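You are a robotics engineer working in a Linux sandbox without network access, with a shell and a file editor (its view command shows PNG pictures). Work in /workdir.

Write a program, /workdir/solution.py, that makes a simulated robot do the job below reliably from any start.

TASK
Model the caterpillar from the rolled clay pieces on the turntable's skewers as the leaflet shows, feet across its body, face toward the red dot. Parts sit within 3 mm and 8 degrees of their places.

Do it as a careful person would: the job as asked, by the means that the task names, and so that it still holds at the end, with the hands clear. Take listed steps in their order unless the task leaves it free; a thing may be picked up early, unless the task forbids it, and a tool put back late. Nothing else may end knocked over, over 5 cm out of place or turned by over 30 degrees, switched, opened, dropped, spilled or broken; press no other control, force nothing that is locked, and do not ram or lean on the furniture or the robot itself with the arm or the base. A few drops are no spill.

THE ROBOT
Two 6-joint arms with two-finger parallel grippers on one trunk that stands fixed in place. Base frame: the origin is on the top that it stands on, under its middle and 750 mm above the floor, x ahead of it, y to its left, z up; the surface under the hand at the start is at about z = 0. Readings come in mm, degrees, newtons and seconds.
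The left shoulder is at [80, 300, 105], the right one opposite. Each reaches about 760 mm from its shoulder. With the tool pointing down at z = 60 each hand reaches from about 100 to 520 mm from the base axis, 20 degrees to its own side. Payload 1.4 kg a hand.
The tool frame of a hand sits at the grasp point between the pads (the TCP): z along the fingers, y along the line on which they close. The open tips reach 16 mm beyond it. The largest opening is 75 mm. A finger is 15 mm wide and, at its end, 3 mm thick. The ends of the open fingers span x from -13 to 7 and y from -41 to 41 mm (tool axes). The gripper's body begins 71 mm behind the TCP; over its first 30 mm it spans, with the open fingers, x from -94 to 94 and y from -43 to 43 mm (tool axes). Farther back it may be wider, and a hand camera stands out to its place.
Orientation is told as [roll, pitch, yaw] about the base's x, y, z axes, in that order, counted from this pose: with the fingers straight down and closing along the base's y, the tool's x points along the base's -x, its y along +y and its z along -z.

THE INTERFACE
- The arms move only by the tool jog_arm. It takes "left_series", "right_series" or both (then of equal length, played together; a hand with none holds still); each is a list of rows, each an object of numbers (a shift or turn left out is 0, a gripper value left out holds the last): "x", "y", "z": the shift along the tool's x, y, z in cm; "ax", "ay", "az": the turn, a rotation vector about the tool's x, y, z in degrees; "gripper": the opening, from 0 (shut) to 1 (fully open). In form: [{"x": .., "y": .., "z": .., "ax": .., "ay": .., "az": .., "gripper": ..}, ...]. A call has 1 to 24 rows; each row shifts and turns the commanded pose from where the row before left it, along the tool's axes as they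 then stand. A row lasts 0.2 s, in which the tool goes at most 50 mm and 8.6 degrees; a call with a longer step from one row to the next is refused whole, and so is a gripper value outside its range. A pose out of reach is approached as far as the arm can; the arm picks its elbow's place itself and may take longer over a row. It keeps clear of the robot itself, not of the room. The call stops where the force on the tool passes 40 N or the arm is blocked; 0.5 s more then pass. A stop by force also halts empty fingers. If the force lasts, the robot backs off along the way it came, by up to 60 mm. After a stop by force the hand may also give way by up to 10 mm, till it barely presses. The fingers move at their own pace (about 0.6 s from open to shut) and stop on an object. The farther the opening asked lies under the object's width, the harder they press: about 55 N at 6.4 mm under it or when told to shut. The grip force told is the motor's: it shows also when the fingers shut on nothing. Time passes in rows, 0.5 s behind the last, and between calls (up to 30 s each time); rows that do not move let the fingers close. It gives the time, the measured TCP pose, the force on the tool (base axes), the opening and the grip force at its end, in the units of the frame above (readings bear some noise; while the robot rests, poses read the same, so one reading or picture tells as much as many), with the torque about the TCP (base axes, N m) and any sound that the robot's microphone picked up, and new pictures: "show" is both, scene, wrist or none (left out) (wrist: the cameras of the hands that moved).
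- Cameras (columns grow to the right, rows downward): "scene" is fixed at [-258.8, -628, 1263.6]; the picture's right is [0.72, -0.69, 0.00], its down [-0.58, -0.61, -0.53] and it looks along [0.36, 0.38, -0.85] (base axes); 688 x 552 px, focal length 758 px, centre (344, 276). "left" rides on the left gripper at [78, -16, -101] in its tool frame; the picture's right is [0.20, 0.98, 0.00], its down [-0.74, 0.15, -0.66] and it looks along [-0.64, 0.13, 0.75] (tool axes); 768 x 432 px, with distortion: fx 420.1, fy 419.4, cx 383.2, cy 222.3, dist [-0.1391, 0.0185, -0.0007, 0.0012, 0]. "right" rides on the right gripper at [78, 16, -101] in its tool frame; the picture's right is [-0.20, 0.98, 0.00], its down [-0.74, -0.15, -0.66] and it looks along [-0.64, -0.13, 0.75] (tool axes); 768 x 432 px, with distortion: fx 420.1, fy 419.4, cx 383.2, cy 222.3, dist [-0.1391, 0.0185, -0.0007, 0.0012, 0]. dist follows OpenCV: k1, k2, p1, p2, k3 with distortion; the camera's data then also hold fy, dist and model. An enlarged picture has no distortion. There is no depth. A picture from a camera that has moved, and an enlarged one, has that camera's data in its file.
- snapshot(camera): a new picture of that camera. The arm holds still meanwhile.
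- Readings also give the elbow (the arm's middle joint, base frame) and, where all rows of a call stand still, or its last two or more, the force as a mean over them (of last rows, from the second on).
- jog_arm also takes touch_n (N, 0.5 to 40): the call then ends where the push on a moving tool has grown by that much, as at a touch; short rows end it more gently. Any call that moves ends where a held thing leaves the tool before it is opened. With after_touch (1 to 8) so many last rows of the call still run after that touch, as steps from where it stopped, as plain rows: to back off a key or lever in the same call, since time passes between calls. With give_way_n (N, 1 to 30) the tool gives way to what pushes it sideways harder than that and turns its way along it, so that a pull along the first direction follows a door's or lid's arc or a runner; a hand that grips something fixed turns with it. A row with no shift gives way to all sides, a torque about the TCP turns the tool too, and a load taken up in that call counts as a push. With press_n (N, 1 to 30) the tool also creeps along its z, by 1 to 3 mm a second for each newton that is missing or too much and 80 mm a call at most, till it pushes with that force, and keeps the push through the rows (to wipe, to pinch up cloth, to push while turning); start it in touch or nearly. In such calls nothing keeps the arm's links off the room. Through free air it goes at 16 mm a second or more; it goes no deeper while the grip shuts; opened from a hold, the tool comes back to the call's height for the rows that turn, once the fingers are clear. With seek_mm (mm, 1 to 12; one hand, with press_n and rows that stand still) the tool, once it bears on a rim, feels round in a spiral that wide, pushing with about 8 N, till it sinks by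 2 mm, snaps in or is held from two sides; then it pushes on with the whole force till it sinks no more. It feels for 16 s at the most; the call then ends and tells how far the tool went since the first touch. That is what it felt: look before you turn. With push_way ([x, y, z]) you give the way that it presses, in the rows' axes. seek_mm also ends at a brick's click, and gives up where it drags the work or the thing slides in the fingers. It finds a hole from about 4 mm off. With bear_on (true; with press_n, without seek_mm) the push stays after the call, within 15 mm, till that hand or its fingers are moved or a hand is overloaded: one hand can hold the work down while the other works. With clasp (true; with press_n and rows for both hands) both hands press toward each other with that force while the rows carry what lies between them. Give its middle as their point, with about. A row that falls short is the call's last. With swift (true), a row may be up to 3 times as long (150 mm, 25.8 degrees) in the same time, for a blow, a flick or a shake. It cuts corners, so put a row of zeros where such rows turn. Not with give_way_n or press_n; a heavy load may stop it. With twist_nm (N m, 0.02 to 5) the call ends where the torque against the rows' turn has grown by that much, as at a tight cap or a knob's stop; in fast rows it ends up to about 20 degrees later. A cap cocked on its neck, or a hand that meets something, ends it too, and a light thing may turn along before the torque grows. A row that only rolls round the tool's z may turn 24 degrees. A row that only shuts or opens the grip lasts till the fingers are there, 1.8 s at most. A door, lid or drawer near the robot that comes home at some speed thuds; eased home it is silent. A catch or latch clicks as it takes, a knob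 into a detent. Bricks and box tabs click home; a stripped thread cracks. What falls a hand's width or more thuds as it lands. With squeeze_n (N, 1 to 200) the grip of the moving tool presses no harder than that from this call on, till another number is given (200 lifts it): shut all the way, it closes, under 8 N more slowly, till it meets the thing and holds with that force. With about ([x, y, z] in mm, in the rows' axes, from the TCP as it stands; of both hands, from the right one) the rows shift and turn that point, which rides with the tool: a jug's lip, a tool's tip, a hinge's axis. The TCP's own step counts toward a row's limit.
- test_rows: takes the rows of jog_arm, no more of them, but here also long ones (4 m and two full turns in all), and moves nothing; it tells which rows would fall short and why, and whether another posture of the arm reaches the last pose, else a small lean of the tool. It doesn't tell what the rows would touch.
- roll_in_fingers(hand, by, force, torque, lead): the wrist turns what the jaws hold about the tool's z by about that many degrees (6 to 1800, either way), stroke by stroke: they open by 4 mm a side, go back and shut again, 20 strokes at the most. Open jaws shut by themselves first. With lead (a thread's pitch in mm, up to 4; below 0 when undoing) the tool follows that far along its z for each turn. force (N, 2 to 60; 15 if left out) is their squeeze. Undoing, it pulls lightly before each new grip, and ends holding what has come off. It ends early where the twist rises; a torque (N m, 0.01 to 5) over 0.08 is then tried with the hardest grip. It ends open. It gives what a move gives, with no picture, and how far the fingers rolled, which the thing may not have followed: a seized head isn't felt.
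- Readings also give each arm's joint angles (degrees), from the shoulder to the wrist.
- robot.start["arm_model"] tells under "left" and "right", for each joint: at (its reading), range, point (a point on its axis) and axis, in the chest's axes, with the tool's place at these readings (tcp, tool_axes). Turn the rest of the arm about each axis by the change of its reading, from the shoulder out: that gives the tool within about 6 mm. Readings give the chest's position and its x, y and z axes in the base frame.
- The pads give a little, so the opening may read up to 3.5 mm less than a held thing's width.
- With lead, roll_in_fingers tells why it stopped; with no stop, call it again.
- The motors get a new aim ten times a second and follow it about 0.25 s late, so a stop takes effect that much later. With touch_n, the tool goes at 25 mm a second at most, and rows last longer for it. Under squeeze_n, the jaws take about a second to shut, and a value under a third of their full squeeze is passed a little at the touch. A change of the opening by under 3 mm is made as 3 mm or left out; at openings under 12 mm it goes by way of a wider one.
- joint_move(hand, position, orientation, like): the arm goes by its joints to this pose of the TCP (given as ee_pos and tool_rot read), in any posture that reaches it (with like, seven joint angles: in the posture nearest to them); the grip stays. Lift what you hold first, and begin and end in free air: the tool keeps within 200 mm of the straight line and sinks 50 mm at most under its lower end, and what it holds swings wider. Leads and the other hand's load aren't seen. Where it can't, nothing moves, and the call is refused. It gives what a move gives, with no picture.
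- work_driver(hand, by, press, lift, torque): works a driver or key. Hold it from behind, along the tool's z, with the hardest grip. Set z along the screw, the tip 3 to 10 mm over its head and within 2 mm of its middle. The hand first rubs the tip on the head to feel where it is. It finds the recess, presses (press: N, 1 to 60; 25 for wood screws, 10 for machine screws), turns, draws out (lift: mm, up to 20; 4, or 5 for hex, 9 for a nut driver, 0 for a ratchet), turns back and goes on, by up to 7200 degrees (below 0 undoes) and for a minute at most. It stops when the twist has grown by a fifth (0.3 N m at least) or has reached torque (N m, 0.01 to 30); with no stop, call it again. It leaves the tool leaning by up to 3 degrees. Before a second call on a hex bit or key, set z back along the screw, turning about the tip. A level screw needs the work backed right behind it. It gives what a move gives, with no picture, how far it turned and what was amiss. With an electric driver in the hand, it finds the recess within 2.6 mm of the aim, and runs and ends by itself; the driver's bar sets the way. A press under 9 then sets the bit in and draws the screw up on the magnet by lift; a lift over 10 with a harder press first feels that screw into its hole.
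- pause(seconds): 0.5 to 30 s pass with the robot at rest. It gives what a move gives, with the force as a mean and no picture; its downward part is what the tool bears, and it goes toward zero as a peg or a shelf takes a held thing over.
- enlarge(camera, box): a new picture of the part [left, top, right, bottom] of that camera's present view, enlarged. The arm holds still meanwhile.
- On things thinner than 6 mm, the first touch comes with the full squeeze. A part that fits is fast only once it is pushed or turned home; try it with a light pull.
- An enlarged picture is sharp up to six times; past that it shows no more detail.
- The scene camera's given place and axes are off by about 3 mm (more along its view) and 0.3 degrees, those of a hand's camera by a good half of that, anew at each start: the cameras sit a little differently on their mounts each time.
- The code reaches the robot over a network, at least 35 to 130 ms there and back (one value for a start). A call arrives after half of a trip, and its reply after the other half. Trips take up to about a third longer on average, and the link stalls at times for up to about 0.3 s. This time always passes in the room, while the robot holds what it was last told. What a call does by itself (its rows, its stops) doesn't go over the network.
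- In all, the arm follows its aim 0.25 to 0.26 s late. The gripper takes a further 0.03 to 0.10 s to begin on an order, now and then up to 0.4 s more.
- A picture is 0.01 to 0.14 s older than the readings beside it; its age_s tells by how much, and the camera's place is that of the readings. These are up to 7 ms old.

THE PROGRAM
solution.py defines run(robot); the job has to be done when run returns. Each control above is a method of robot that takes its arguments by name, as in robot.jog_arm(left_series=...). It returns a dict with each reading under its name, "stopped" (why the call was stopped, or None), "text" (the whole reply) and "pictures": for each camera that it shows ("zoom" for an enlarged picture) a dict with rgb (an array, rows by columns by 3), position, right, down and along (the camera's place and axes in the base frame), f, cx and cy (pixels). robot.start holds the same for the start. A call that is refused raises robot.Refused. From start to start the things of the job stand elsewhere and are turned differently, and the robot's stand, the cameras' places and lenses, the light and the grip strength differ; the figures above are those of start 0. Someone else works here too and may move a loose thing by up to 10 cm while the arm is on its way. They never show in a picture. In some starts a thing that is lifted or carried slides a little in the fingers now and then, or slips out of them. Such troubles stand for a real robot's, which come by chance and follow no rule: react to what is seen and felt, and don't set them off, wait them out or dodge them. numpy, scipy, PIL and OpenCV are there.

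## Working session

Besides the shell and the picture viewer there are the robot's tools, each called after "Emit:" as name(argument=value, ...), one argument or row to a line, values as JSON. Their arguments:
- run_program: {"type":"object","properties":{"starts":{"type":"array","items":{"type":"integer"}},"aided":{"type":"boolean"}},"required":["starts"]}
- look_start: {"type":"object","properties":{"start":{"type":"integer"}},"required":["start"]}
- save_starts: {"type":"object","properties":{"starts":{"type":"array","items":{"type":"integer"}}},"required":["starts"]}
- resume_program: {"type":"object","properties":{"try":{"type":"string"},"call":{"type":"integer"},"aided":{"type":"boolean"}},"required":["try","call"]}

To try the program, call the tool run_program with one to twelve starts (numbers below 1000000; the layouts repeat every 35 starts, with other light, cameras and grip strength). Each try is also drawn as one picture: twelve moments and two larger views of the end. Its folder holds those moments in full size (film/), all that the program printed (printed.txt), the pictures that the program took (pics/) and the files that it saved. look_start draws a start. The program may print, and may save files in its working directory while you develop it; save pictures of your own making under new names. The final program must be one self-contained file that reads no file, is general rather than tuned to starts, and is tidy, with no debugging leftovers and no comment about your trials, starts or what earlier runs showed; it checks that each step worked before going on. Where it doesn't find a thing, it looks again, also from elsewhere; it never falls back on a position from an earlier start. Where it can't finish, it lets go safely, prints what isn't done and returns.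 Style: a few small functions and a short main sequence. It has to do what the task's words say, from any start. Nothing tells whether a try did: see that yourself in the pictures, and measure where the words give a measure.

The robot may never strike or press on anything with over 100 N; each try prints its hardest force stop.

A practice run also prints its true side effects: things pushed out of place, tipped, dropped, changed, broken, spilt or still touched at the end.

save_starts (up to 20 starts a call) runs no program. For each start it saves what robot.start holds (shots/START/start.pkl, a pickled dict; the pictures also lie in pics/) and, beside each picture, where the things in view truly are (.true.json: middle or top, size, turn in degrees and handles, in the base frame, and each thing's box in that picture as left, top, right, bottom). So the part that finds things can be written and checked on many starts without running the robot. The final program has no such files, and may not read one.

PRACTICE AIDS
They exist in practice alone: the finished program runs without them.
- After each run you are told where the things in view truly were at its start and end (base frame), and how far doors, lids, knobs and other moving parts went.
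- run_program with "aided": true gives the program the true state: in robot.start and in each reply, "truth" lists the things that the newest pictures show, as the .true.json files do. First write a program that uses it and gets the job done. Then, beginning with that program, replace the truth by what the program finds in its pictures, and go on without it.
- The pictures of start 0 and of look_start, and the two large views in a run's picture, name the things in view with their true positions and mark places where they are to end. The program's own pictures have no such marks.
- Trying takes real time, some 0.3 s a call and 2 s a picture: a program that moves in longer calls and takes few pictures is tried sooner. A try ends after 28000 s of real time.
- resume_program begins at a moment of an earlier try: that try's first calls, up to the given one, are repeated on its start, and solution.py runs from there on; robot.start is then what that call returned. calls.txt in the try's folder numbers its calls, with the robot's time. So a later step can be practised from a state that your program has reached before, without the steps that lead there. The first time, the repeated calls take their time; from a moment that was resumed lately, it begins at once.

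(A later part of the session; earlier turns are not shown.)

```bash
cd /workdir && grep -n "" runs/019_start19/dev.txt | grep -v "sight_turntable\|inspect\|straight" | sed -n '1,75p' | tail -42 | cut -c1-210; grep -v "sight_turntable\|inspect" runs/019_start7/dev.txt | grep -B3 -A8 "missed" | cut -c1-200; grep -c balk runs/019_*/dev.txt
```

```text
80:[241 t335 v75] survey 12 bobbl 0.73 [ 168 -250] colla 0.67 [ 424 -182] bobbl 0.65 [ 204 -300] bobbl 0.65 [ 436 -238] feele 0.65 [ 400 -380] feele 0.64 [ 432 -334] head 0.62 [ 490 -320] cream 0.59 [292 282] g
81:[244 t346 v77]    examine feet q0.28 m0 at [367.  -46.1  49.4] tilt 29 moved [ 3.  -4.1 -3.1] 29.4 true [372.0, -52.0, 53.0] 0 89.0
82:[246 t350 v78] search done
83:[249 t354 v80]    examine feet q0.29 m0 at [396.1 -34.3  46.5] tilt 17 moved [-3.9  5.7 -6. ] 26.2 true [372.0, -52.0, 53.0] 0 89.0
84:[251 t357 v81] search done
85:[254 t360 v83]    examine feet q0.27 m0 at [400.8 -47.   49.4] tilt 1 moved [-3.2 -5.  -3.1] 2.7 true [372.0, -52.0, 53.0] 0 89.0
86:[256 t364 v84] search done
87:[259 t367 v86]    examine feet q0.23 m0 at [408.2 -49.4  46.5] tilt 86 moved [ 2.2 -5.4 -6. ] 86.5 true [372.0, -52.0, 53.0] 0 89.0
88:[261 t372 v87] search done
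89:[266 t388 v88] search done
90:[268 t393 v89] search done
91:[271 t396 v91]    examine feet q0.22 m0 at [395.7 -39.3  63.1] tilt 80 moved [-8.3  2.7 10.6] 79.7 true [372.0, -52.0, 53.0] 0 89.0
92:[273 t400 v92] search done
93:[276 t402 v94]    examine feet q0.30 m0 at [396.6 -34.5  44.2] tilt 28 moved [-3.4  7.5 -8.3] 36.3 true [372.0, -52.0, 53.0] 0 89.0
94:[280 t416 v95] search done
95:[282 t423 v96] search done
96:[285 t427 v98]    examine feet q0.21 m0 at [392.4 -46.6  56. ] tilt 67 moved [-11.6  -2.6   3.5] 66.9 true [372.0, -52.0, 53.0] 0 89.0
97:[287 t430 v99] search done
98:[289 t434 v100] search done
99:[292 t437 v102]    examine feet q0.30 m0 at [367.3 -47.4  47.4] tilt 18 moved [ 1.3 -7.4 -5.1] 17.6 true [372.0, -52.0, 53.0] 0 89.0
100:[294 t440 v103] search done
101:[297 t443 v105]    examine feet q0.31 m0 at [390.4 -46.4  50.6] tilt 65 moved [-9.6 -6.4 -1.9] 64.5 true [372.0, -52.0, 53.0] 0 89.0
102:[299 t447 v106] search done
103:[303 t460 v107] search done
104:[305 t467 v108] search done
105:[308 t470 v110]    examine feet q0.77 m1 at [646.5 219.3   4.6] tilt 0 moved [-1.5  1.3 -1.9] 70.5 true [640.0, 230.0, 7.0] 0 70.0
106:[308 t470 v110] best_grasp TROUBLE Crowded no way to take the feet ['best_grasp']
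107:[308 t470 v110] make_room TROUBLE Trouble the feet is out of reach ['make_room']
108:[308 t470 v110] put_on TROUBLE Trouble the feet is out of reach ['put_on', 'fetch', 'make_room']
109:[335 t507 v122] survey 12 bobbl 0.74 [ 166 -248] colla 0.67 [ 426 -182] feele 0.66 [ 400 -380] bobbl 0.66 [ 436 -238] bobbl 0.66 [ 202 -300] feele 0.65 [ 434 -334] head 0.64 [ 490 -320] cream 0.61 [292 282]
122:[351 t535 v132]    examine feet q0.29 m0 at [398.2 -35.2  44.7] tilt 26 moved [-3.8  4.8 -7.8] 28.0 true [372.0, -52.0, 53.0] 0 89.0
123:[374 t566 v143] survey 12 bobbl 0.73 [ 166 -248] bobbl 0.68 [ 202 -300] colla 0.67 [ 424 -182] feele 0.65 [ 398 -380] bobbl 0.65 [ 436 -236] feele 0.65 [ 432 -334] head 0.63 [ 488 -320] cream 0.62 [292 282]
124:[377 t579 v145]    examine feet q0.17 m0 at [397.7 -36.9  53.1] tilt 99 moved [-4.3  3.1  0.6] 99.5 true [372.0, -52.0, 53.0] 0 89.0
125:[379 t583 v146] search done
126:[382 t587 v148]    examine feet q0.23 m0 at [393.3 -45.6  59. ] tilt 113 moved [-10.7  -3.6   6.5] 113.0 true [372.0, -52.0, 53.0] 0 89.0
127:[384 t591 v149] search done
128:[387 t596 v151]    examine feet q0.23 m0 at [369.7 -47.9  50.2] tilt 76 moved [ 3.7 -5.9 -2.3] 75.9 true [372.0, -52.0, 53.0] 0 89.0
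129:[389 t600 v152] search done
130:[392 t603 v154]    examine feet q0.23 m0 at [397.4 -34.9  47. ] tilt 114 moved [-6.6  7.1 -5.5] 113.7 true [372.0, -52.0, 53.0] 0 89.0
131:[394 t607 v155] search done
132:[397 t611 v157]    examine feet q0.19 m0 at [398.3 -37.9  55.1] tilt 74 moved [-1.7  4.1  2.6] 74.0 true [372.0, -52.0, 53.0] 0 89.0
133:[399 t614 v158] search done
[849 t1148 v286]    approach feeler q0.85 m0 at [ 176.2 -189.    16.7] tilt 77 moved [-0.9 -0.5 -1.7] 6.5 true [186.0, -169.0, 6.0] 81 -9.0
[853 t1152 v286]       straight 2 4 err [ 0.7  0.5 -0. ] 0.1deg F [0.4 0.5 0.3] 25.8
[856 t1155 v286]       straight 1 3 err [ 0.5  0.  -0.2] 0.1deg F [-0.1 -0.1 -0.1] 25.8
[859 t1159 v286] put_on TROUBLE Trouble the fingers missed the feeler ['put_on', 'fetch', 'take_up', 'grasp']
[886 t1198 v298] survey 2 feele 0.70 [ 180 -186] feele 0.65 [ 260 -284]
[889 t1209 v300]    sight_seat head q0.95 m4 at [363.5   3.  140.7] tilt 0 moved [ 0.3  0.2 -0.8] 1.9 true [371.0, 3.0, 143.0] 0 -92.0
[896 t1217 v305]    examine feeler q1.00 m0 at [ 176.5 -186.1   11.5] tilt 79 moved [ 0.5 -0.1  3.1] 78.6 true [186.0, -169.0, 6.0] 81 -10.0
[896 t1217 v305] best_grasp TROUBLE Crowded no way to take the feeler ['best_grasp']
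[896 t1217 v305] make_room TROUBLE Trouble the feeler is out of reach ['make_room']
[896 t1217 v305] put_on TROUBLE Trouble the feeler is out of reach ['put_on', 'fetch', 'make_room']
[921 t1252 v316] survey 2 feele 0.69 [ 180 -186] feele 0.63 [ 260 -284]
[924 t1264 v318]    sight_seat head q0.96 m4 at [364.4   3.4 141.3] tilt 0 moved [ 0.8  0.2 -1.3] 2.0 true [371.0, 3.0, 143.0] 0 -92.0
runs/019_start12/dev.txt:0
runs/019_start19/dev.txt:0
runs/019_start37/dev.txt:329
runs/019_start4/dev.txt:1048
runs/019_start7/dev.txt:2
```

```bash
cd /workdir && wc -l src/*.py && cat mk.sh && cat src/a_geo.py src/b_vision.py
```

```text
  127 src/a_geo.py
  167 src/b_vision.py
  154 src/c_models.py
  162 src/d_arm.py
  144 src/e_room.py
   81 src/f_find.py
  185 src/g_survey.py
  158 src/h_plan.py
  346 src/i_task.py
   86 src/y_dev.py
 1610 total
#!/bin/sh
cd /workdir
if [ "$1" = final ]; then cat src/[a-w]_*.py > solution.py; else cat src/[a-w]_*.py src/y_dev.py > solution.py; fi
python3 -c "import ast;ast.parse(open('solution.py').read())"; wc -l solution.py
"""Model the clay caterpillar on the turntable's skewers.

The hand cameras do all the seeing: models of the things are fitted to the edges in their pictures. Views of the
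turntable first teach each arm how its readings are off. Then each part in the leaflet's order is found, taken (and
regripped if it lies the wrong way), threaded on and inspected. The steps are at the end of this file.
"""
from contextlib import suppress
from copy import copy

import cv2
import numpy as np
from scipy.spatial import ConvexHull
from scipy.spatial.transform import Rotation

# ---------------------------------------------------------------- geometry
# Lengths are mm and angles degrees; a pose is a 4 x 4 matrix, or a stack of them.

X, Y, Z = np.eye(3)
DICE = np.random.default_rng(0)


def norm(v):
    return np.linalg.norm(v, axis=-1)


def unit(v):
    return v / (norm(v)[..., None] + 1e-12)


def pose(place=(0, 0, 0), axes=np.eye(3)):
    T = np.zeros(np.broadcast_shapes(np.shape(place)[:-1], np.shape(axes)[:-2]) + (4, 4))
    T[..., :3, :3], T[..., :3, 3], T[..., 3, 3] = axes, place, 1
    return T


def twist(v):
    """The pose for a shift and a rotation vector, six numbers."""
    v = np.asarray(v, float)
    axes = Rotation.from_rotvec(np.radians(v[..., 3:]).reshape(-1, 3)).as_matrix()
    return pose(v[..., :3], axes.reshape(v.shape[:-1] + (3, 3)))


def untwist(T):
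    turns = Rotation.from_matrix(T[..., :3, :3].reshape(-1, 3, 3)).as_rotvec(degrees=True)
    return np.concatenate([T[..., :3, 3], turns.reshape(T.shape[:-2] + (3,))], -1)


def turn(axis, by):
    return twist(np.multiply.outer(by, np.r_[0, 0, 0, axis]))


def inv(T):
    axes = T[..., :3, :3].swapaxes(-1, -2)
    return pose(-(axes @ T[..., :3, 3:])[..., 0], axes)


def apply(T, points):
    points = np.asarray(points, float)
    moved = np.atleast_2d(points) @ T[..., :3, :3].swapaxes(-1, -2) + T[..., None, :3, 3]
    return moved[..., 0, :] if points.ndim == 1 else moved


def grid(*ranges):
    return np.stack(np.meshgrid(*ranges, indexing='ij'), -1).reshape(-1, len(ranges))


def angle(a, b):
    return np.degrees(np.arccos(np.clip((unit(a) * unit(b)).sum(-1), -1, 1)))


def gap(A, B):
    """Distance and angle between two poses."""
    v = untwist(inv(A) @ B)
    return norm(v[..., :3]), norm(v[..., 3:])


# ---------------------------------------------------------------- kinematics

DOWN = turn(Y, 180)
TOOL = DOWN @ pose([44, 0, 166.4])
BASES = {'left': pose([60, 300, 105]), 'right': pose([60, -300, 105])}
LINKS = [((0, 0, 0), Z, 0), ((20, 0, 0), Y, 0), ((0, 0, 264), Y, 90),
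         ((245, 0, 60), Y, 90), ((0, 0, -74), X, 0), ((0, 0, 0), Z, 0)]
LOWEST = np.array([-148, -88, 2, -88, -88, -118])
HIGHEST = np.array([148, 118, 175, 88, 88, 118])


def link_poses(base, q):
    poses = []
    for i, (offset, axis, zero) in enumerate(LINKS):
        base = base @ pose(offset) @ turn(axis, q[..., i] - zero)
        poses.append(base)
    return poses


def forward(base, q):
    return link_poses(base, q)[-1] @ TOOL


def backward(base, T):
    """The joint angles for tool poses; out of reach, the elbow lies beyond its limit."""
    wrist = inv(base) @ T @ inv(TOOL)
    x, y, z = np.moveaxis(wrist[..., :3, 3], -1, 0)
    yaw = np.degrees(np.arctan2(y, x))
    wrist = turn(Z, -yaw) @ wrist
    side = -np.degrees(np.arcsin(np.clip(wrist[..., 1, 2], -1, 1)))
    pitch = np.arctan2(wrist[..., 0, 2], wrist[..., 2, 2])
    out, up = np.hypot(x, y) - 20 + 74 * np.sin(pitch), z + 74 * np.cos(pitch)
    bend = np.arccos(np.clip((out ** 2 + up ** 2 - 264 ** 2 - 252.24 ** 2) / (2 * 264 * 252.24), -1, 1))
    shoulder = np.degrees(np.arctan2(out, up) - np.arctan2(252.24 * np.sin(bend), 264 + 252.24 * np.cos(bend)))
    elbow = np.where(bend > 0.2, np.degrees(bend) + 13.76, -90)
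    wrist = turn(X, -side) @ turn(Y, -np.degrees(pitch)) @ wrist
    roll = np.degrees(np.arctan2(wrist[..., 1, 0], wrist[..., 0, 0]))
    return np.stack([yaw, shoulder, elbow, np.degrees(pitch) + 180 - shoulder - elbow, side, roll], -1)


def joint_room(q):
    return np.minimum(q - LOWEST, HIGHEST - q).min(-1)


def gravity_torques(q):
    links = link_poses(pose(), q)
    masses = [(1, 1.3, (0, 0, 132)), (2, 1.0, (122, 0, 30)), (4, 0.45, (0, 0, 0)), (5, 1.0, (0, 0, -50))]
    return np.stack([
        sum((np.cross(apply(links[k], at) - links[j][..., :3, 3], -9.81e-3 * kg * Z)
             * (links[j][..., :3, :3] @ LINKS[j][1])).sum(-1) for k, kg, at in masses if k >= j)
        for j in range(6)], -1)


# ---------------------------------------------------------------- fitting models to pictures

def lathe(profile, at=(0, 0, 0), count=48):
    """The points of (radius, height) rings round the z axis."""
    a = np.arange(count) * 2 * np.pi / count
    return np.vstack([np.c_[r * np.cos(a), r * np.sin(a), np.full(count, z)] for r, z in profile]) + at


def oval(radius, half_height, floor=-np.inf):
    return [(radius * np.cos(a), max(floor, half_height * np.sin(a)))
            for a in np.linspace(-np.pi / 2, np.pi / 2, 33)]


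BEARINGS = np.vstack([lathe([(np.cos(a), np.sin(a)) for a in np.radians([-60, -30, 0, 30, 60])], count=16), Z, -Z])


class Shape:
    """A convex solid, or a flat mark that shows only from the side it is facing."""

    def __init__(self, points, spacing=1.4, facing=None):
        self.points, self.spacing, self.facing = np.asarray(points, float), spacing, facing
        self.faces = BEARINGS
        if facing is None and len(points) <= 64:
            self.faces = unit(np.unique(ConvexHull(points).equations[:, :3].round(4), axis=0))
        self.extent = (self.points @ self.faces.T).max(0)

    def hides(self, eye, points, margin=0):
        along = (points - eye) @ self.faces.T + 1e-9
        t = (self.extent + margin - self.faces @ eye) / along
        return np.where(along < 0, t, 0).max(1) < np.where(along > 0, t, 1).min(1).clip(max=1)

    def distance(self, points):
        """A lower bound of the distance from the solid."""
        away = norm(points - points.clip(self.points.min(0), self.points.max(0)))
        near = away < 70
        beyond = (points[near] @ self.faces.T - self.extent).max(-1)
        away[near] = np.where(beyond > 0, np.maximum(away[near], beyond), beyond)
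        return away


def sample(image, pixels, how=cv2.INTER_LINEAR):
    count = pixels.size // 2
    rows = np.resize(np.float32(pixels), (count // 512 + 1, 512, 2))
    values = cv2.remap(image, rows, None, how, borderMode=cv2.BORDER_REPLICATE)
    return values.reshape(-1, *image.shape[2:])[:count].reshape(pixels.shape[:-1] + image.shape[2:])


class Picture:
    def __init__(self, shot, place, blockers=(), cast=0):
        self.rgb, self.pose, self.blockers = shot['rgb'], place, list(blockers)
        self.f, self.centre = shot['f'], np.array([shot['cx'], shot['cy']])
        blurred = cv2.GaussianBlur(np.float32(self.rgb) / 255, (0, 0), 0.8 if self.f < 600 else 1.2)
        self.lab = cv2.cvtColor(blurred, cv2.COLOR_RGB2Lab)
        self.grain = 0.15 + np.median(norm(self.lab[2::4, ::4] - self.lab[:-2:4, ::4]))
        ratios = -np.diff(np.log(cv2.GaussianBlur(np.float32(self.rgb), (0, 0), 1.5) + 3))
        self.tints = np.float32(np.dstack([ratios, self.lab[..., 0] / 200]) - cast)  # log R/G, log G/B, lightness

    def behind(self, shapes, T):
        """The same picture, with what these solids cover taken as hidden."""
        other = copy(self)
        other.blockers = self.blockers + [(shapes, T)]
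        return other

    def pixels(self, points):
        seen = apply(inv(self.pose), points)
        return seen[..., :2] / np.maximum(seen[..., 2:], 1) * self.f + self.centre

    def rays(self, pixels):
        flat = (pixels - self.centre) / self.f
        return unit(np.concatenate([flat, np.ones_like(flat[..., :1])], -1)) @ self.pose[:3, :3].T

    def shows(self, points):
        pixels = self.pixels(points)
        shown = ((pixels > 3) & (pixels < np.array(self.rgb.shape[1::-1]) - 4)).all(-1)
        for shapes, T in self.blockers:
            for shape in shapes:
                shown &= ~shape.hides(apply(inv(T), self.pose[:3, 3]), apply(inv(T), points), 1)
        return shown

    def scale(self, point):
        return self.f / norm(point - self.pose[:3, 3])

    def contrast(self, pixels, normals, reach):
        """The change of colour along short lines through the pixels."""
        steps = np.arange(-reach - 1, reach + 1.1, 0.5)
        colours = sample(self.lab, pixels[:, None] + normals[:, None] * steps[:, None], cv2.INTER_CUBIC)
        return steps[2:-2], norm(colours[:, 4:] - colours[:, :-4])


def outline(picture, shapes, T):
    """Visible points on the model's contours, their outward normals in the picture and their shapes' numbers."""
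    eye, rows = apply(inv(T), picture.pose[:3, 3]), [np.zeros((0, 6))]
    for i, shape in enumerate(shapes):
        if shape.facing is not None and unit(eye - shape.points.mean(0)) @ shape.facing < 0.3:
            continue
        pixels = picture.pixels(apply(T, shape.points))
        hull = cv2.convexHull(np.float32(pixels), returnPoints=False)[:, 0]
        hull = np.r_[hull, hull[0]]
        sides = np.diff(pixels[hull], axis=0)
        way = np.r_[0, np.cumsum(norm(sides) + 1e-9)]
        at = np.arange(0.01, way[-1], shape.spacing * min(picture.scale(apply(T, shape.points[0])), 50))
        points = np.transpose([np.interp(at, way, c) for c in shape.points[hull].T])
        normals = unit(sides)[np.searchsorted(way, at) - 1][:, ::-1] * [1, -1]
        shown = picture.shows(apply(T, points))
        for other in shapes:
            if other is not shape and other.facing is None:
                shown &= ~other.hides(eye, points, 0 if shape.facing is None else -3.5)
        rows.append(np.c_[points, normals, np.full(len(at), i)][shown])
    rows = np.vstack(rows)
    return rows[:, :3], rows[:, 3:5], rows[:, 5].astype(int)


def nearest_edges(picture, pixels, normals, reach):
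    steps, change = picture.contrast(pixels, normals, reach)
    before, middle, after = change[:, :-2], change[:, 1:-1], change[:, 2:]
    peaks = middle * ((middle >= before) & (middle > after))
    best = np.arange(len(pixels)), np.argmax(peaks / (peaks + 12) * np.exp(-(steps[1:-1] / reach) ** 2), 1)
    fine = 0.25 * (before - after)[best] / np.minimum((before + after - 2 * middle)[best], -1e-6)
    sharpness = (peaks[best] - np.percentile(change, 30, 1)).clip(min=0) / picture.grain
    return pixels + normals * (steps[1:-1][best[1]] + fine.clip(-0.5, 0.5))[:, None], sharpness


def slide(picture, shapes, T, reach):
    """Shift the model across the view, by up to so many pixels, to where it best meets edges."""
    points, normals, _ = outline(picture, shapes, T)
    if len(points) < 10:
        return T
    steps, change = picture.contrast(picture.pixels(apply(T, points)), normals, reach * 1.5)
    shifts = grid(*[np.arange(-reach, reach + 1)] * 2)
    index = np.rint((shifts @ normals.T - steps[0]) * 2).astype(int).clip(0, len(steps) - 1)
    best = shifts[np.argmax((change / (change + 10))[np.arange(len(points)), index].sum(1))]
    depth = apply(inv(picture.pose) @ T, points.mean(0))[2]
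    return pose(picture.pose[:3, :2] @ best * depth / picture.f) @ T


class Fit:
    """The pose at which a model's contours lie on the edges of some pictures, near a first guess."""

    def __init__(self, pictures, shapes, guess, spread, reaches=(12, 8, 5, 3, 3), start=None):
        self.pose, prior = guess if start is None else start, np.diag(1 / np.repeat(spread, 6 // len(spread)) ** 2.0)
        self.certainty, self.hits, self.numbers = prior, np.zeros(0, bool), np.zeros(0, int)
        for reach in reaches:
            contours = [(picture, *outline(picture, shapes, self.pose)) for picture in pictures]
            matches = [(picture, points, normals, numbers,
                        *nearest_edges(picture, picture.pixels(apply(self.pose, points)), normals, reach))
                       for picture, points, normals, numbers in contours if len(points)]
            for scale in reach / np.arange(3, 7) if matches else ():
                slopes, misses, strength, self.numbers = map(np.concatenate, zip(*[self.misses(*m) for m in matches]))
                weights = strength / (strength + 4) / (1 + (misses / scale) ** 2) ** 2 / (2 * scale) ** 2
                self.certainty = slopes.T @ (slopes * weights[:, None]) + prior
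                pull = slopes.T @ (weights * misses) - prior @ untwist(inv(guess) @ self.pose)
                self.pose = self.pose @ twist(np.linalg.solve(self.certainty, pull))
                self.hits = (abs(misses) < reach / 3) & (strength > 1.5)
        self.marks = sum(self.hits[self.numbers == i].sum() > max(9, 0.65 * np.sum(self.numbers == i))
                         for i, shape in enumerate(shapes) if shape.facing is not None)
        self.score = self.hits.sum() - 0.45 * len(self.hits)
        self.quality = self.hits.sum() / max(len(self.hits), 25)

    def misses(self, picture, points, normals, numbers, edges, strength):
        relative = inv(picture.pose) @ self.pose
        seen = apply(relative, points)
        flat = seen[:, :2] / seen[:, 2:]
        slopes = np.c_[normals, -(normals * flat).sum(1)] * picture.f / seen[:, 2:] @ relative[:3, :3]
        return (np.c_[slopes, np.radians(np.cross(points, slopes))],
                ((edges - flat * picture.f - picture.centre) * normals).sum(1), strength, numbers)
```

```bash
cd /workdir && cat src/c_models.py src/d_arm.py
```

```text
# ---------------------------------------------------------------- the things
# Shapes serve for seeing them; beads, rows of (x, y, z, radius), for keeping clear of them.

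def chain(start, end, radius, count):
    return np.c_[np.linspace(start, end, count), np.full(count, radius)]


def carry(T, beads):
    moved = apply(T, beads[:, :3])
    return np.concatenate([moved, np.broadcast_to(beads[:, 3:], moved.shape[:-1] + (1,))], -1)


def ring(radius, at, facing, spacing=1):
    return Shape(lathe([(radius, 0)], at), spacing, facing)


FINGER = np.array([(16, -5, 3), (-12, -29, 7), (-33, -46, 14), (-62, -94, 22)])  # z, back edge's x, thickness
HAND_BEADS = np.vstack([chain((-44, 0, -100), (-44, 0, -200), 34, 4), chain((-10, 0, -122), (60, 0, -114), 16, 4),
                        chain((88, -17, -110), (88, 17, -110), 20, 2), chain((-85, -25, -100), (-85, 25, -100), 16, 3)])


def hand_shapes(width):
    sections = [grid([back, 7], [width / 2, width / 2 + thick], [z]) for z, back, thick in FINGER]
    fingers = [Shape(np.vstack(pair) * [1, side, 1]) for pair in zip(sections, sections[1:]) for side in (1, -1)]
    return fingers + [Shape(grid([-94, 9], np.array([-1, 1]) * max(56, width / 2 + 25), [-62, -95]))]


def hand_corners(width):
    z = np.array([16, 11, 5, -3, -12, -33, -62, -95])
    backs, thicks = (np.interp(-z, -FINGER[:, 0], FINGER[:, i]) for i in (1, 2))
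    return np.vstack([grid([back, (back + 7) / 2, 7], np.outer([1, -1], [width / 2, width / 2 + thick]).ravel(), [h],
                           [(16 - h) / 20]) for h, back, thick in zip(z, backs, thicks)])


BOARD_TOP, TURNTABLE_TOP = 10, 46
WOOD = np.array([0.24, 0.39, 0.29])
DOT = np.array([0, -91.9, 0.2])
SKEWERS = np.array([(-57.7, -3.7, 92), (-7.7, 6.3, 66.9), (37.1, 2.2, 60.6), (75, -7.9, 54.6)])
TURNTABLE = [Shape(lathe([(111.2, -0.4)], count=360), 4, Z), ring(7.9, DOT, Z, 2.2),
             *[Shape(lathe([(2.35, 0), (2.35, h - 3), (1, h)], (x, y, 0), 24), 1.6) for x, y, h in SKEWERS]]
TURNTABLE_SOLID = Shape(lathe([(115, 0), (115, -36)], count=16))
SKEWER_BEADS = np.vstack([chain((x, y, 2), (x, y, h - 2), 2.6, int(h / 5)) for x, y, h in SKEWERS])
HOLDERS = [(29, -275, 0), (29, -335, 0)]
HOLDER_BEADS = np.vstack([np.c_[lathe([(6.5, 19.5)], at, 8), np.full(8, 5.5)] for at in HOLDERS])
BOARD = [Shape(grid([-160, 160], [-400, 400], [BOARD_TOP]), 10, Z),
         *[ring(radius, np.add(at, 24 * Z), Z, 2) for at in HOLDERS for radius in (3, 11)]]
BOARD_SOLID = Shape(grid([-160, 160], [-400, 400], [0, BOARD_TOP]))
LEAFLET = [Shape([(0, -210, 0), (0, 210, 0), (145, 210, 265), (145, -210, 265)], 8, unit(np.array([-265, 0, 145])))]
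LEAFLET_SOLID = Shape(np.vstack([grid([0, 193], [-210, 210], [0]), grid([138, 150], [-210, 210], [265])]))
WALL_SOLID = Shape(grid([205, 400], [-1500, 1500], [0, 1500]))
MAST_SOLIDS = [Shape(lathe([(49, 0), (49, 40), (44, 75)], count=16)),
               Shape(np.vstack([lathe([(26, 60)], count=12), lathe([(26, 600)], (-180, 0, 0), 12)]))]


class Kind:
    """A sort of part. Its origin is where the fingers pinch it, and its z axis runs up the hole."""

    def __init__(self, name, tint, foot, shapes, beads, tip_room, period=15):
        self.name, self.tint, self.foot, self.shapes, self.period = name, np.array(tint), foot, shapes, period
        self.beads = np.array(beads, float)
        self.radius = (norm(self.beads[:, :3]) + self.beads[:, 3]).max()
        self.girth, self.tip_room = min(self.radius, 2.5 * self.beads[0, 3]), tip_room
        self.solids = [shape for shape in shapes if shape.facing is None]
        self.skin = np.vstack([shape.points[::3] for shape in self.solids])
        marks = [(shape.points.mean(0), shape) for shape in shapes if shape.facing is not None]
        self.circles = np.array([[*bead, 0, 0, 0] for bead in self.beads]
                                + [[*at, norm(shape.points - at).max(), *shape.facing] for at, shape in marks])

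    def height(self, poses):
        """How far the part reaches below its origin."""
        return -(poses[..., 2, :3] @ self.skin.T).min(-1)

    def difference(self, A, B):
        """The angle between two attitudes, but for spins that make no odds."""
        spin = angle(A[..., :3, 1], B[..., :3, 1]) + self.period / 2
        return np.maximum(angle(A[..., :3, 2], B[..., :3, 2]), abs(spin % self.period - self.period / 2))


def funnel(height):
    way = np.sign(height)
    return [ring(5.05, (0, 0, height), way * Z), ring(3, (0, 0, height - 2 * way), way * Z)]


def top_hole(radius, x=0):
    rim = lathe([(3, 0)], (x, 0, 0))
    rim[:, 2] = np.sqrt(radius ** 2 - norm(rim) ** 2)
    return Shape(rim, 0.8, unit(rim.mean(0)))


def eyeball(azimuth):
    T = turn(Z, azimuth) @ turn(X, 70.5)
    return Shape(apply(T, lathe(oval(4.45, 2.6, 0), (0, 0, 25.1), 24)), 1, unit(T[:3, 2] + Z / 7))


def ball(name, tint, radius, foot, marks, tip_room=8, period=15):
    shapes = [Shape(lathe(oval(radius, radius, -foot)), radius / 10), *funnel(-foot), *marks]
    return Kind(name, tint, foot, shapes, [(0, 0, 0, radius)], tip_room, period)


GREY = ball('grey ball', (0.09, 0.13, 0.37), 25, 23.1, [top_hole(25)])
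RED = ball('red ball', (0.57, 0.3, 0.28), 23, 21.1, [top_hole(23)])
CREAM = ball('cream ball', (0.05, 0.15, 0.45), 20, 17.2, [top_hole(20)])
BROWN = ball('brown ball', (0.34, 0.24, 0.22), 17, 14.4, [top_hole(17)])
BOBBLE = ball('bobble', (0.23, 0.87, 0.38), 10.5, 7.8, [], 3.5)
HEAD = ball('head', (-0.13, 0.51, 0.36), 26, 24, [top_hole(26, 12.5), top_hole(26, -12.5), eyeball(25), eyeball(-25)], 8, 360)
COLLAR = Kind('collar', (-0.49, -0.17, 0.31), 5.5,
              [Shape(lathe([(14.5 + r, z) for r, z in oval(5.5, 5.5)]), 2), *funnel(5.5), *funnel(-5.5)],
              np.c_[lathe([(14.5, 0)], count=12), np.full(12, 5.5)], 2.5)
FEET = Kind('feet', (0.02, -0.02, 0.2), 6.5,
            [Shape(lathe([(9.4, 6.5), (9.8, 6.1), (9.8, -6.1), (9.4, -6.5)])), ring(9.6, (0, 0, 6.5), Z, 3),
             ring(3, (0, 0, 6.5), Z), ring(9.6, (0, 0, -6.5), -Z, 3), *funnel(-6.5),
             *[Shape(lathe(oval(9.45, 7.45, -5.45), (0, y, -1.05))) for y in (17.45, -17.45)],
             *[ring(6.45, (0, y, -6.5), -Z, 2) for y in (17.45, -17.45)]],
            [(0, 17.5, -1, 9), (0, 0, 0, 9.8), (0, -17.5, -1, 9)], 3.5, 180)
FEELER = Kind('feeler', (0.75, 0.19, 0.27), 37.9,
              [Shape(lathe(oval(8.4, 8.4))), Shape(lathe([(2.45, -7), (2.45, -34.9), (1, -37.9)]), 0.8)],
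              np.vstack([[(0, 0, 0, 8.4)], chain((0, 0, -13), (0, 0, -35.3), 2.45, 6)]), 4.5)
KINDS = [FEET, GREY, RED, CREAM, BROWN, BOBBLE, COLLAR, HEAD, FEELER]


class Part:
    """A part, its pose (in the room if loose, in the tool if held) and how sure that is, up to 1."""

    def __init__(self, kind, place, score=1):
        self.kind, self.pose, self.score = kind, place, score

    def examined(self):
        return self.score == 1

    def beads(self):
        return carry(self.pose, self.kind.beads if self.examined() else np.array([[0, 0, 0, self.kind.girth]]))


class Seat(Part):
    """Where a part belongs on the turntable, and by how much it is then threaded on."""

    def __init__(self, kind, place, depth):
        super().__init__(kind, pose(place))
        self.depth = depth


def skewered(kind, skewer, bottom):
    x, y, tip = SKEWERS[skewer]
    return Seat(kind, (x, y, bottom + kind.foot), tip - bottom)


HEAD_SEAT = skewered(HEAD, 0, 71.8)
SEATS = [*[skewered(FEET, i, 0) for i in range(4)],
         *[skewered(kind, i, 13) for i, kind in enumerate([GREY, RED, CREAM, BROWN])],
         skewered(BOBBLE, 1, 56.7), skewered(BOBBLE, 2, 49.8), skewered(BOBBLE, 3, 43.9),
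         skewered(COLLAR, 0, 60.8), HEAD_SEAT,
         *[Seat(FEELER, apply(HEAD_SEAT.pose, (x, 0, 46.8)), 14.5) for x in (-12.5, 12.5)]]


# ---------------------------------------------------------------- the arms

class Trouble(Exception):
    """A step did not work out; looking again and another attempt may help."""


class OutOfReach(Trouble):
    """No posture was found for a step."""


class Crowded(Trouble):
    """There is no room for the fingers round a part."""


class Stopped(Trouble):
    """A move ended early."""


# How far the readings may be off: the arm's base, its joints' zeros, their sag per N m, the camera's mount.
DOUBTS = np.r_[30, 30, 1.5, 0.5, 0.7, 5, 0.6, 0.6, 2, 2, 2, 0.02, 0.1, 0.3, 0.6, 5, 1.7, 1.7, 1.7, 0.17, 0.17, 0.17]
PLAY = np.array([0.6, 0.6, 0.4, 0.1, 0.1, 0.15])
CLEAR_RAY = unit(np.array([0, -0.27, 1]))  # the part of a hand camera's view that lies clear of the fingers


def camera_pose(shot):
    return pose(shot['position'], np.transpose([shot['right'], shot['down'], shot['along']]))


def rows_through(poses):
    return [dict(zip(('x', 'y', 'z', 'ax', 'ay', 'az'), (row / [10, 10, 10, 1, 1, 1]).tolist()))
            for row in untwist(inv(poses[:-1]) @ poses[1:])]


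class Arm:
    """One arm, moved in true poses: it learns from the turntable's looks how its readings are off."""

    def __init__(self, robot, side):
        self.robot, self.side, self.reply = robot, side, robot.start
        self.lens = robot.start['pictures'][side]
        self.given_mount = inv(self.reading()) @ camera_pose(self.lens)
        self.load = None
        self.forget()

    def forget(self):
        self.errors, self.doubt, self.cast = np.zeros(len(DOUBTS)), np.diag(DOUBTS ** 2), 0

    def reading(self):
        axes = Rotation.from_euler('xyz', self.reply[self.side + '_tool_rot'], degrees=True).as_matrix()
        return pose(self.reply[self.side + '_ee_pos'], axes) @ DOWN

    def width(self):
        return self.reply[self.side + '_gripper_width']

    def holds(self):
        return self.width() > 8

    def base(self):
        return BASES[self.side] @ twist(self.errors[..., :6])

    def mount(self):
        return self.given_mount @ twist(self.errors[..., 16:])

    def joint_errors(self, q):
        return np.insert(self.errors[..., 6:11] + self.errors[..., 11:16] * gravity_torques(q)[1:], 0, 0, -1)

    def joints(self):
        q = backward(BASES[self.side], self.reading())
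        return q + self.joint_errors(q)

    def tool(self):
        return forward(self.base(), self.joints())

    def eye(self):
        return self.tool() @ self.mount()

    def room(self, q):
        return joint_room(q - np.r_[0, self.errors[6:11]])

    def learn(self, fit, truth):
        """A Kalman step from a thing that was seen at fit.pose and stands at truth; False if that cannot be."""
        seen, start, count = inv(self.eye()) @ fit.pose, self.errors, len(DOUBTS)
        noise = np.linalg.inv(fit.certainty) + np.diag(PLAY ** 2)
        for _ in range(3):
            errors = self.errors
            self.errors = errors + np.vstack([np.zeros(count), np.eye(count) * 1e-3])
            misses = untwist(inv(truth) @ self.eye() @ seen)
            slopes = (misses[1:] - misses[0]).T / 1e-3
            miss = misses[0] + slopes @ (start - errors)
            spread = slopes @ self.doubt @ slopes.T + noise
            gain = self.doubt @ slopes.T @ np.linalg.inv(spread)
            self.errors = start - gain @ miss
        if miss @ np.linalg.solve(spread, miss) > 8 ** 2:
            self.errors = start
            return False
        self.doubt = self.doubt - gain @ slopes @ self.doubt
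        return True

    def jog(self, rows, **options):
        try:
            self.reply = self.robot.jog_arm(**{self.side + '_series': rows}, **options)
        except self.robot.Refused as refusal:
            raise Trouble(f'the {self.side} arm refused: {refusal}') from refusal
        if self.reply['stopped']:
            raise Stopped(f"the {self.side} arm stopped: {self.reply['stopped']}")

    def as_read(self, path):
        """The readings along true joint angles that begin at the present ones."""
        poses = forward(BASES[self.side], np.array([q - self.joint_errors(q - self.joint_errors(q)) for q in path]))
        poses[0] = self.reading()
        return poses

    def reaches(self, tools):
        """Whether the robot's own body leaves the way through these tool poses free."""
        first, *rest = backward(self.base(), np.array(tools))
        rows = rows_through(self.as_read([*np.linspace(self.joints(), first, 14), *rest]))
        with suppress(self.robot.Refused):
            return 'short' not in self.robot.test_rows(**{self.side + '_series': rows})['text']

    def follow(self, path, step, **options):
        poses = self.as_read(path)
        steps = untwist(inv(poses[:-1]) @ poses[1:])
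        time = np.r_[0, np.cumsum(np.maximum(norm(steps[:, :3]) / step, norm(steps[:, 3:]) / 7) + 1e-9)]
        index, share = np.divmod(np.interp(np.linspace(0, time[-1], int(time[-1]) + 2), time, range(len(poses))), 1)
        index = index.astype(int)
        poses = poses[index] @ twist(np.vstack([steps, np.zeros(6)])[index] * share[:, None])
        for first in range(0, len(poses) - 1, 24):
            leg = poses[first:first + 25]
            self.jog(rows_through(leg), **options)
            if gap(self.reading(), leg[-1])[0] > 25:
                raise OutOfReach(f'the {self.side} arm falls short')

    def straight(self, goal, within=np.inf, step=15, **options):
        """Go in a straight line, then take up what the soft joints leave of the way."""
        for attempt in range(6):
            start = self.tool()
            way = untwist(inv(start) @ goal)
            if attempt and norm(way[:3]) < within:
                return
            path = backward(self.base(), start @ twist(np.linspace(0, way, 2 + int(norm(way[:3]) / 10))))
            if self.room(path[-1]) < -2:
                raise OutOfReach(f'the {self.side} arm cannot reach there')
            self.follow(path, step, **options)

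    def grip(self, width):
        self.jog([{'gripper': float(np.clip(width / 75, 0, 1))}], squeeze_n=5)

    def look(self, point=None, radius=40):
        """A picture of the whole view, or one enlarged to show so many mm round a point."""
        size = np.array(self.lens['rgb'].shape[1::-1])
        middle = half = size / 2
        if point is not None:
            seen = apply(inv(self.eye()), point)
            flat = seen[:2] / seen[2]
            middle = flat * np.polyval([*self.lens['dist'][1::-1], 1], flat @ flat) * self.lens['f']
            half = half * np.clip(radius * self.lens['f'] / seen[2] / half[1], 1 / 6, 1)
            middle = np.clip(middle + [self.lens['cx'], self.lens['cy']], half, size - half)
        box = np.r_[middle - half, middle + half].round().astype(int).tolist()
        shot = self.robot.enlarge(camera=self.side, box=box)['pictures']['zoom']
        picture = Picture(shot, self.eye(), [(hand_shapes(self.width()), self.tool())], self.cast)
        return picture.behind(self.load.kind.solids, self.tool() @ self.load.pose) if self.load and point is None else picture
```

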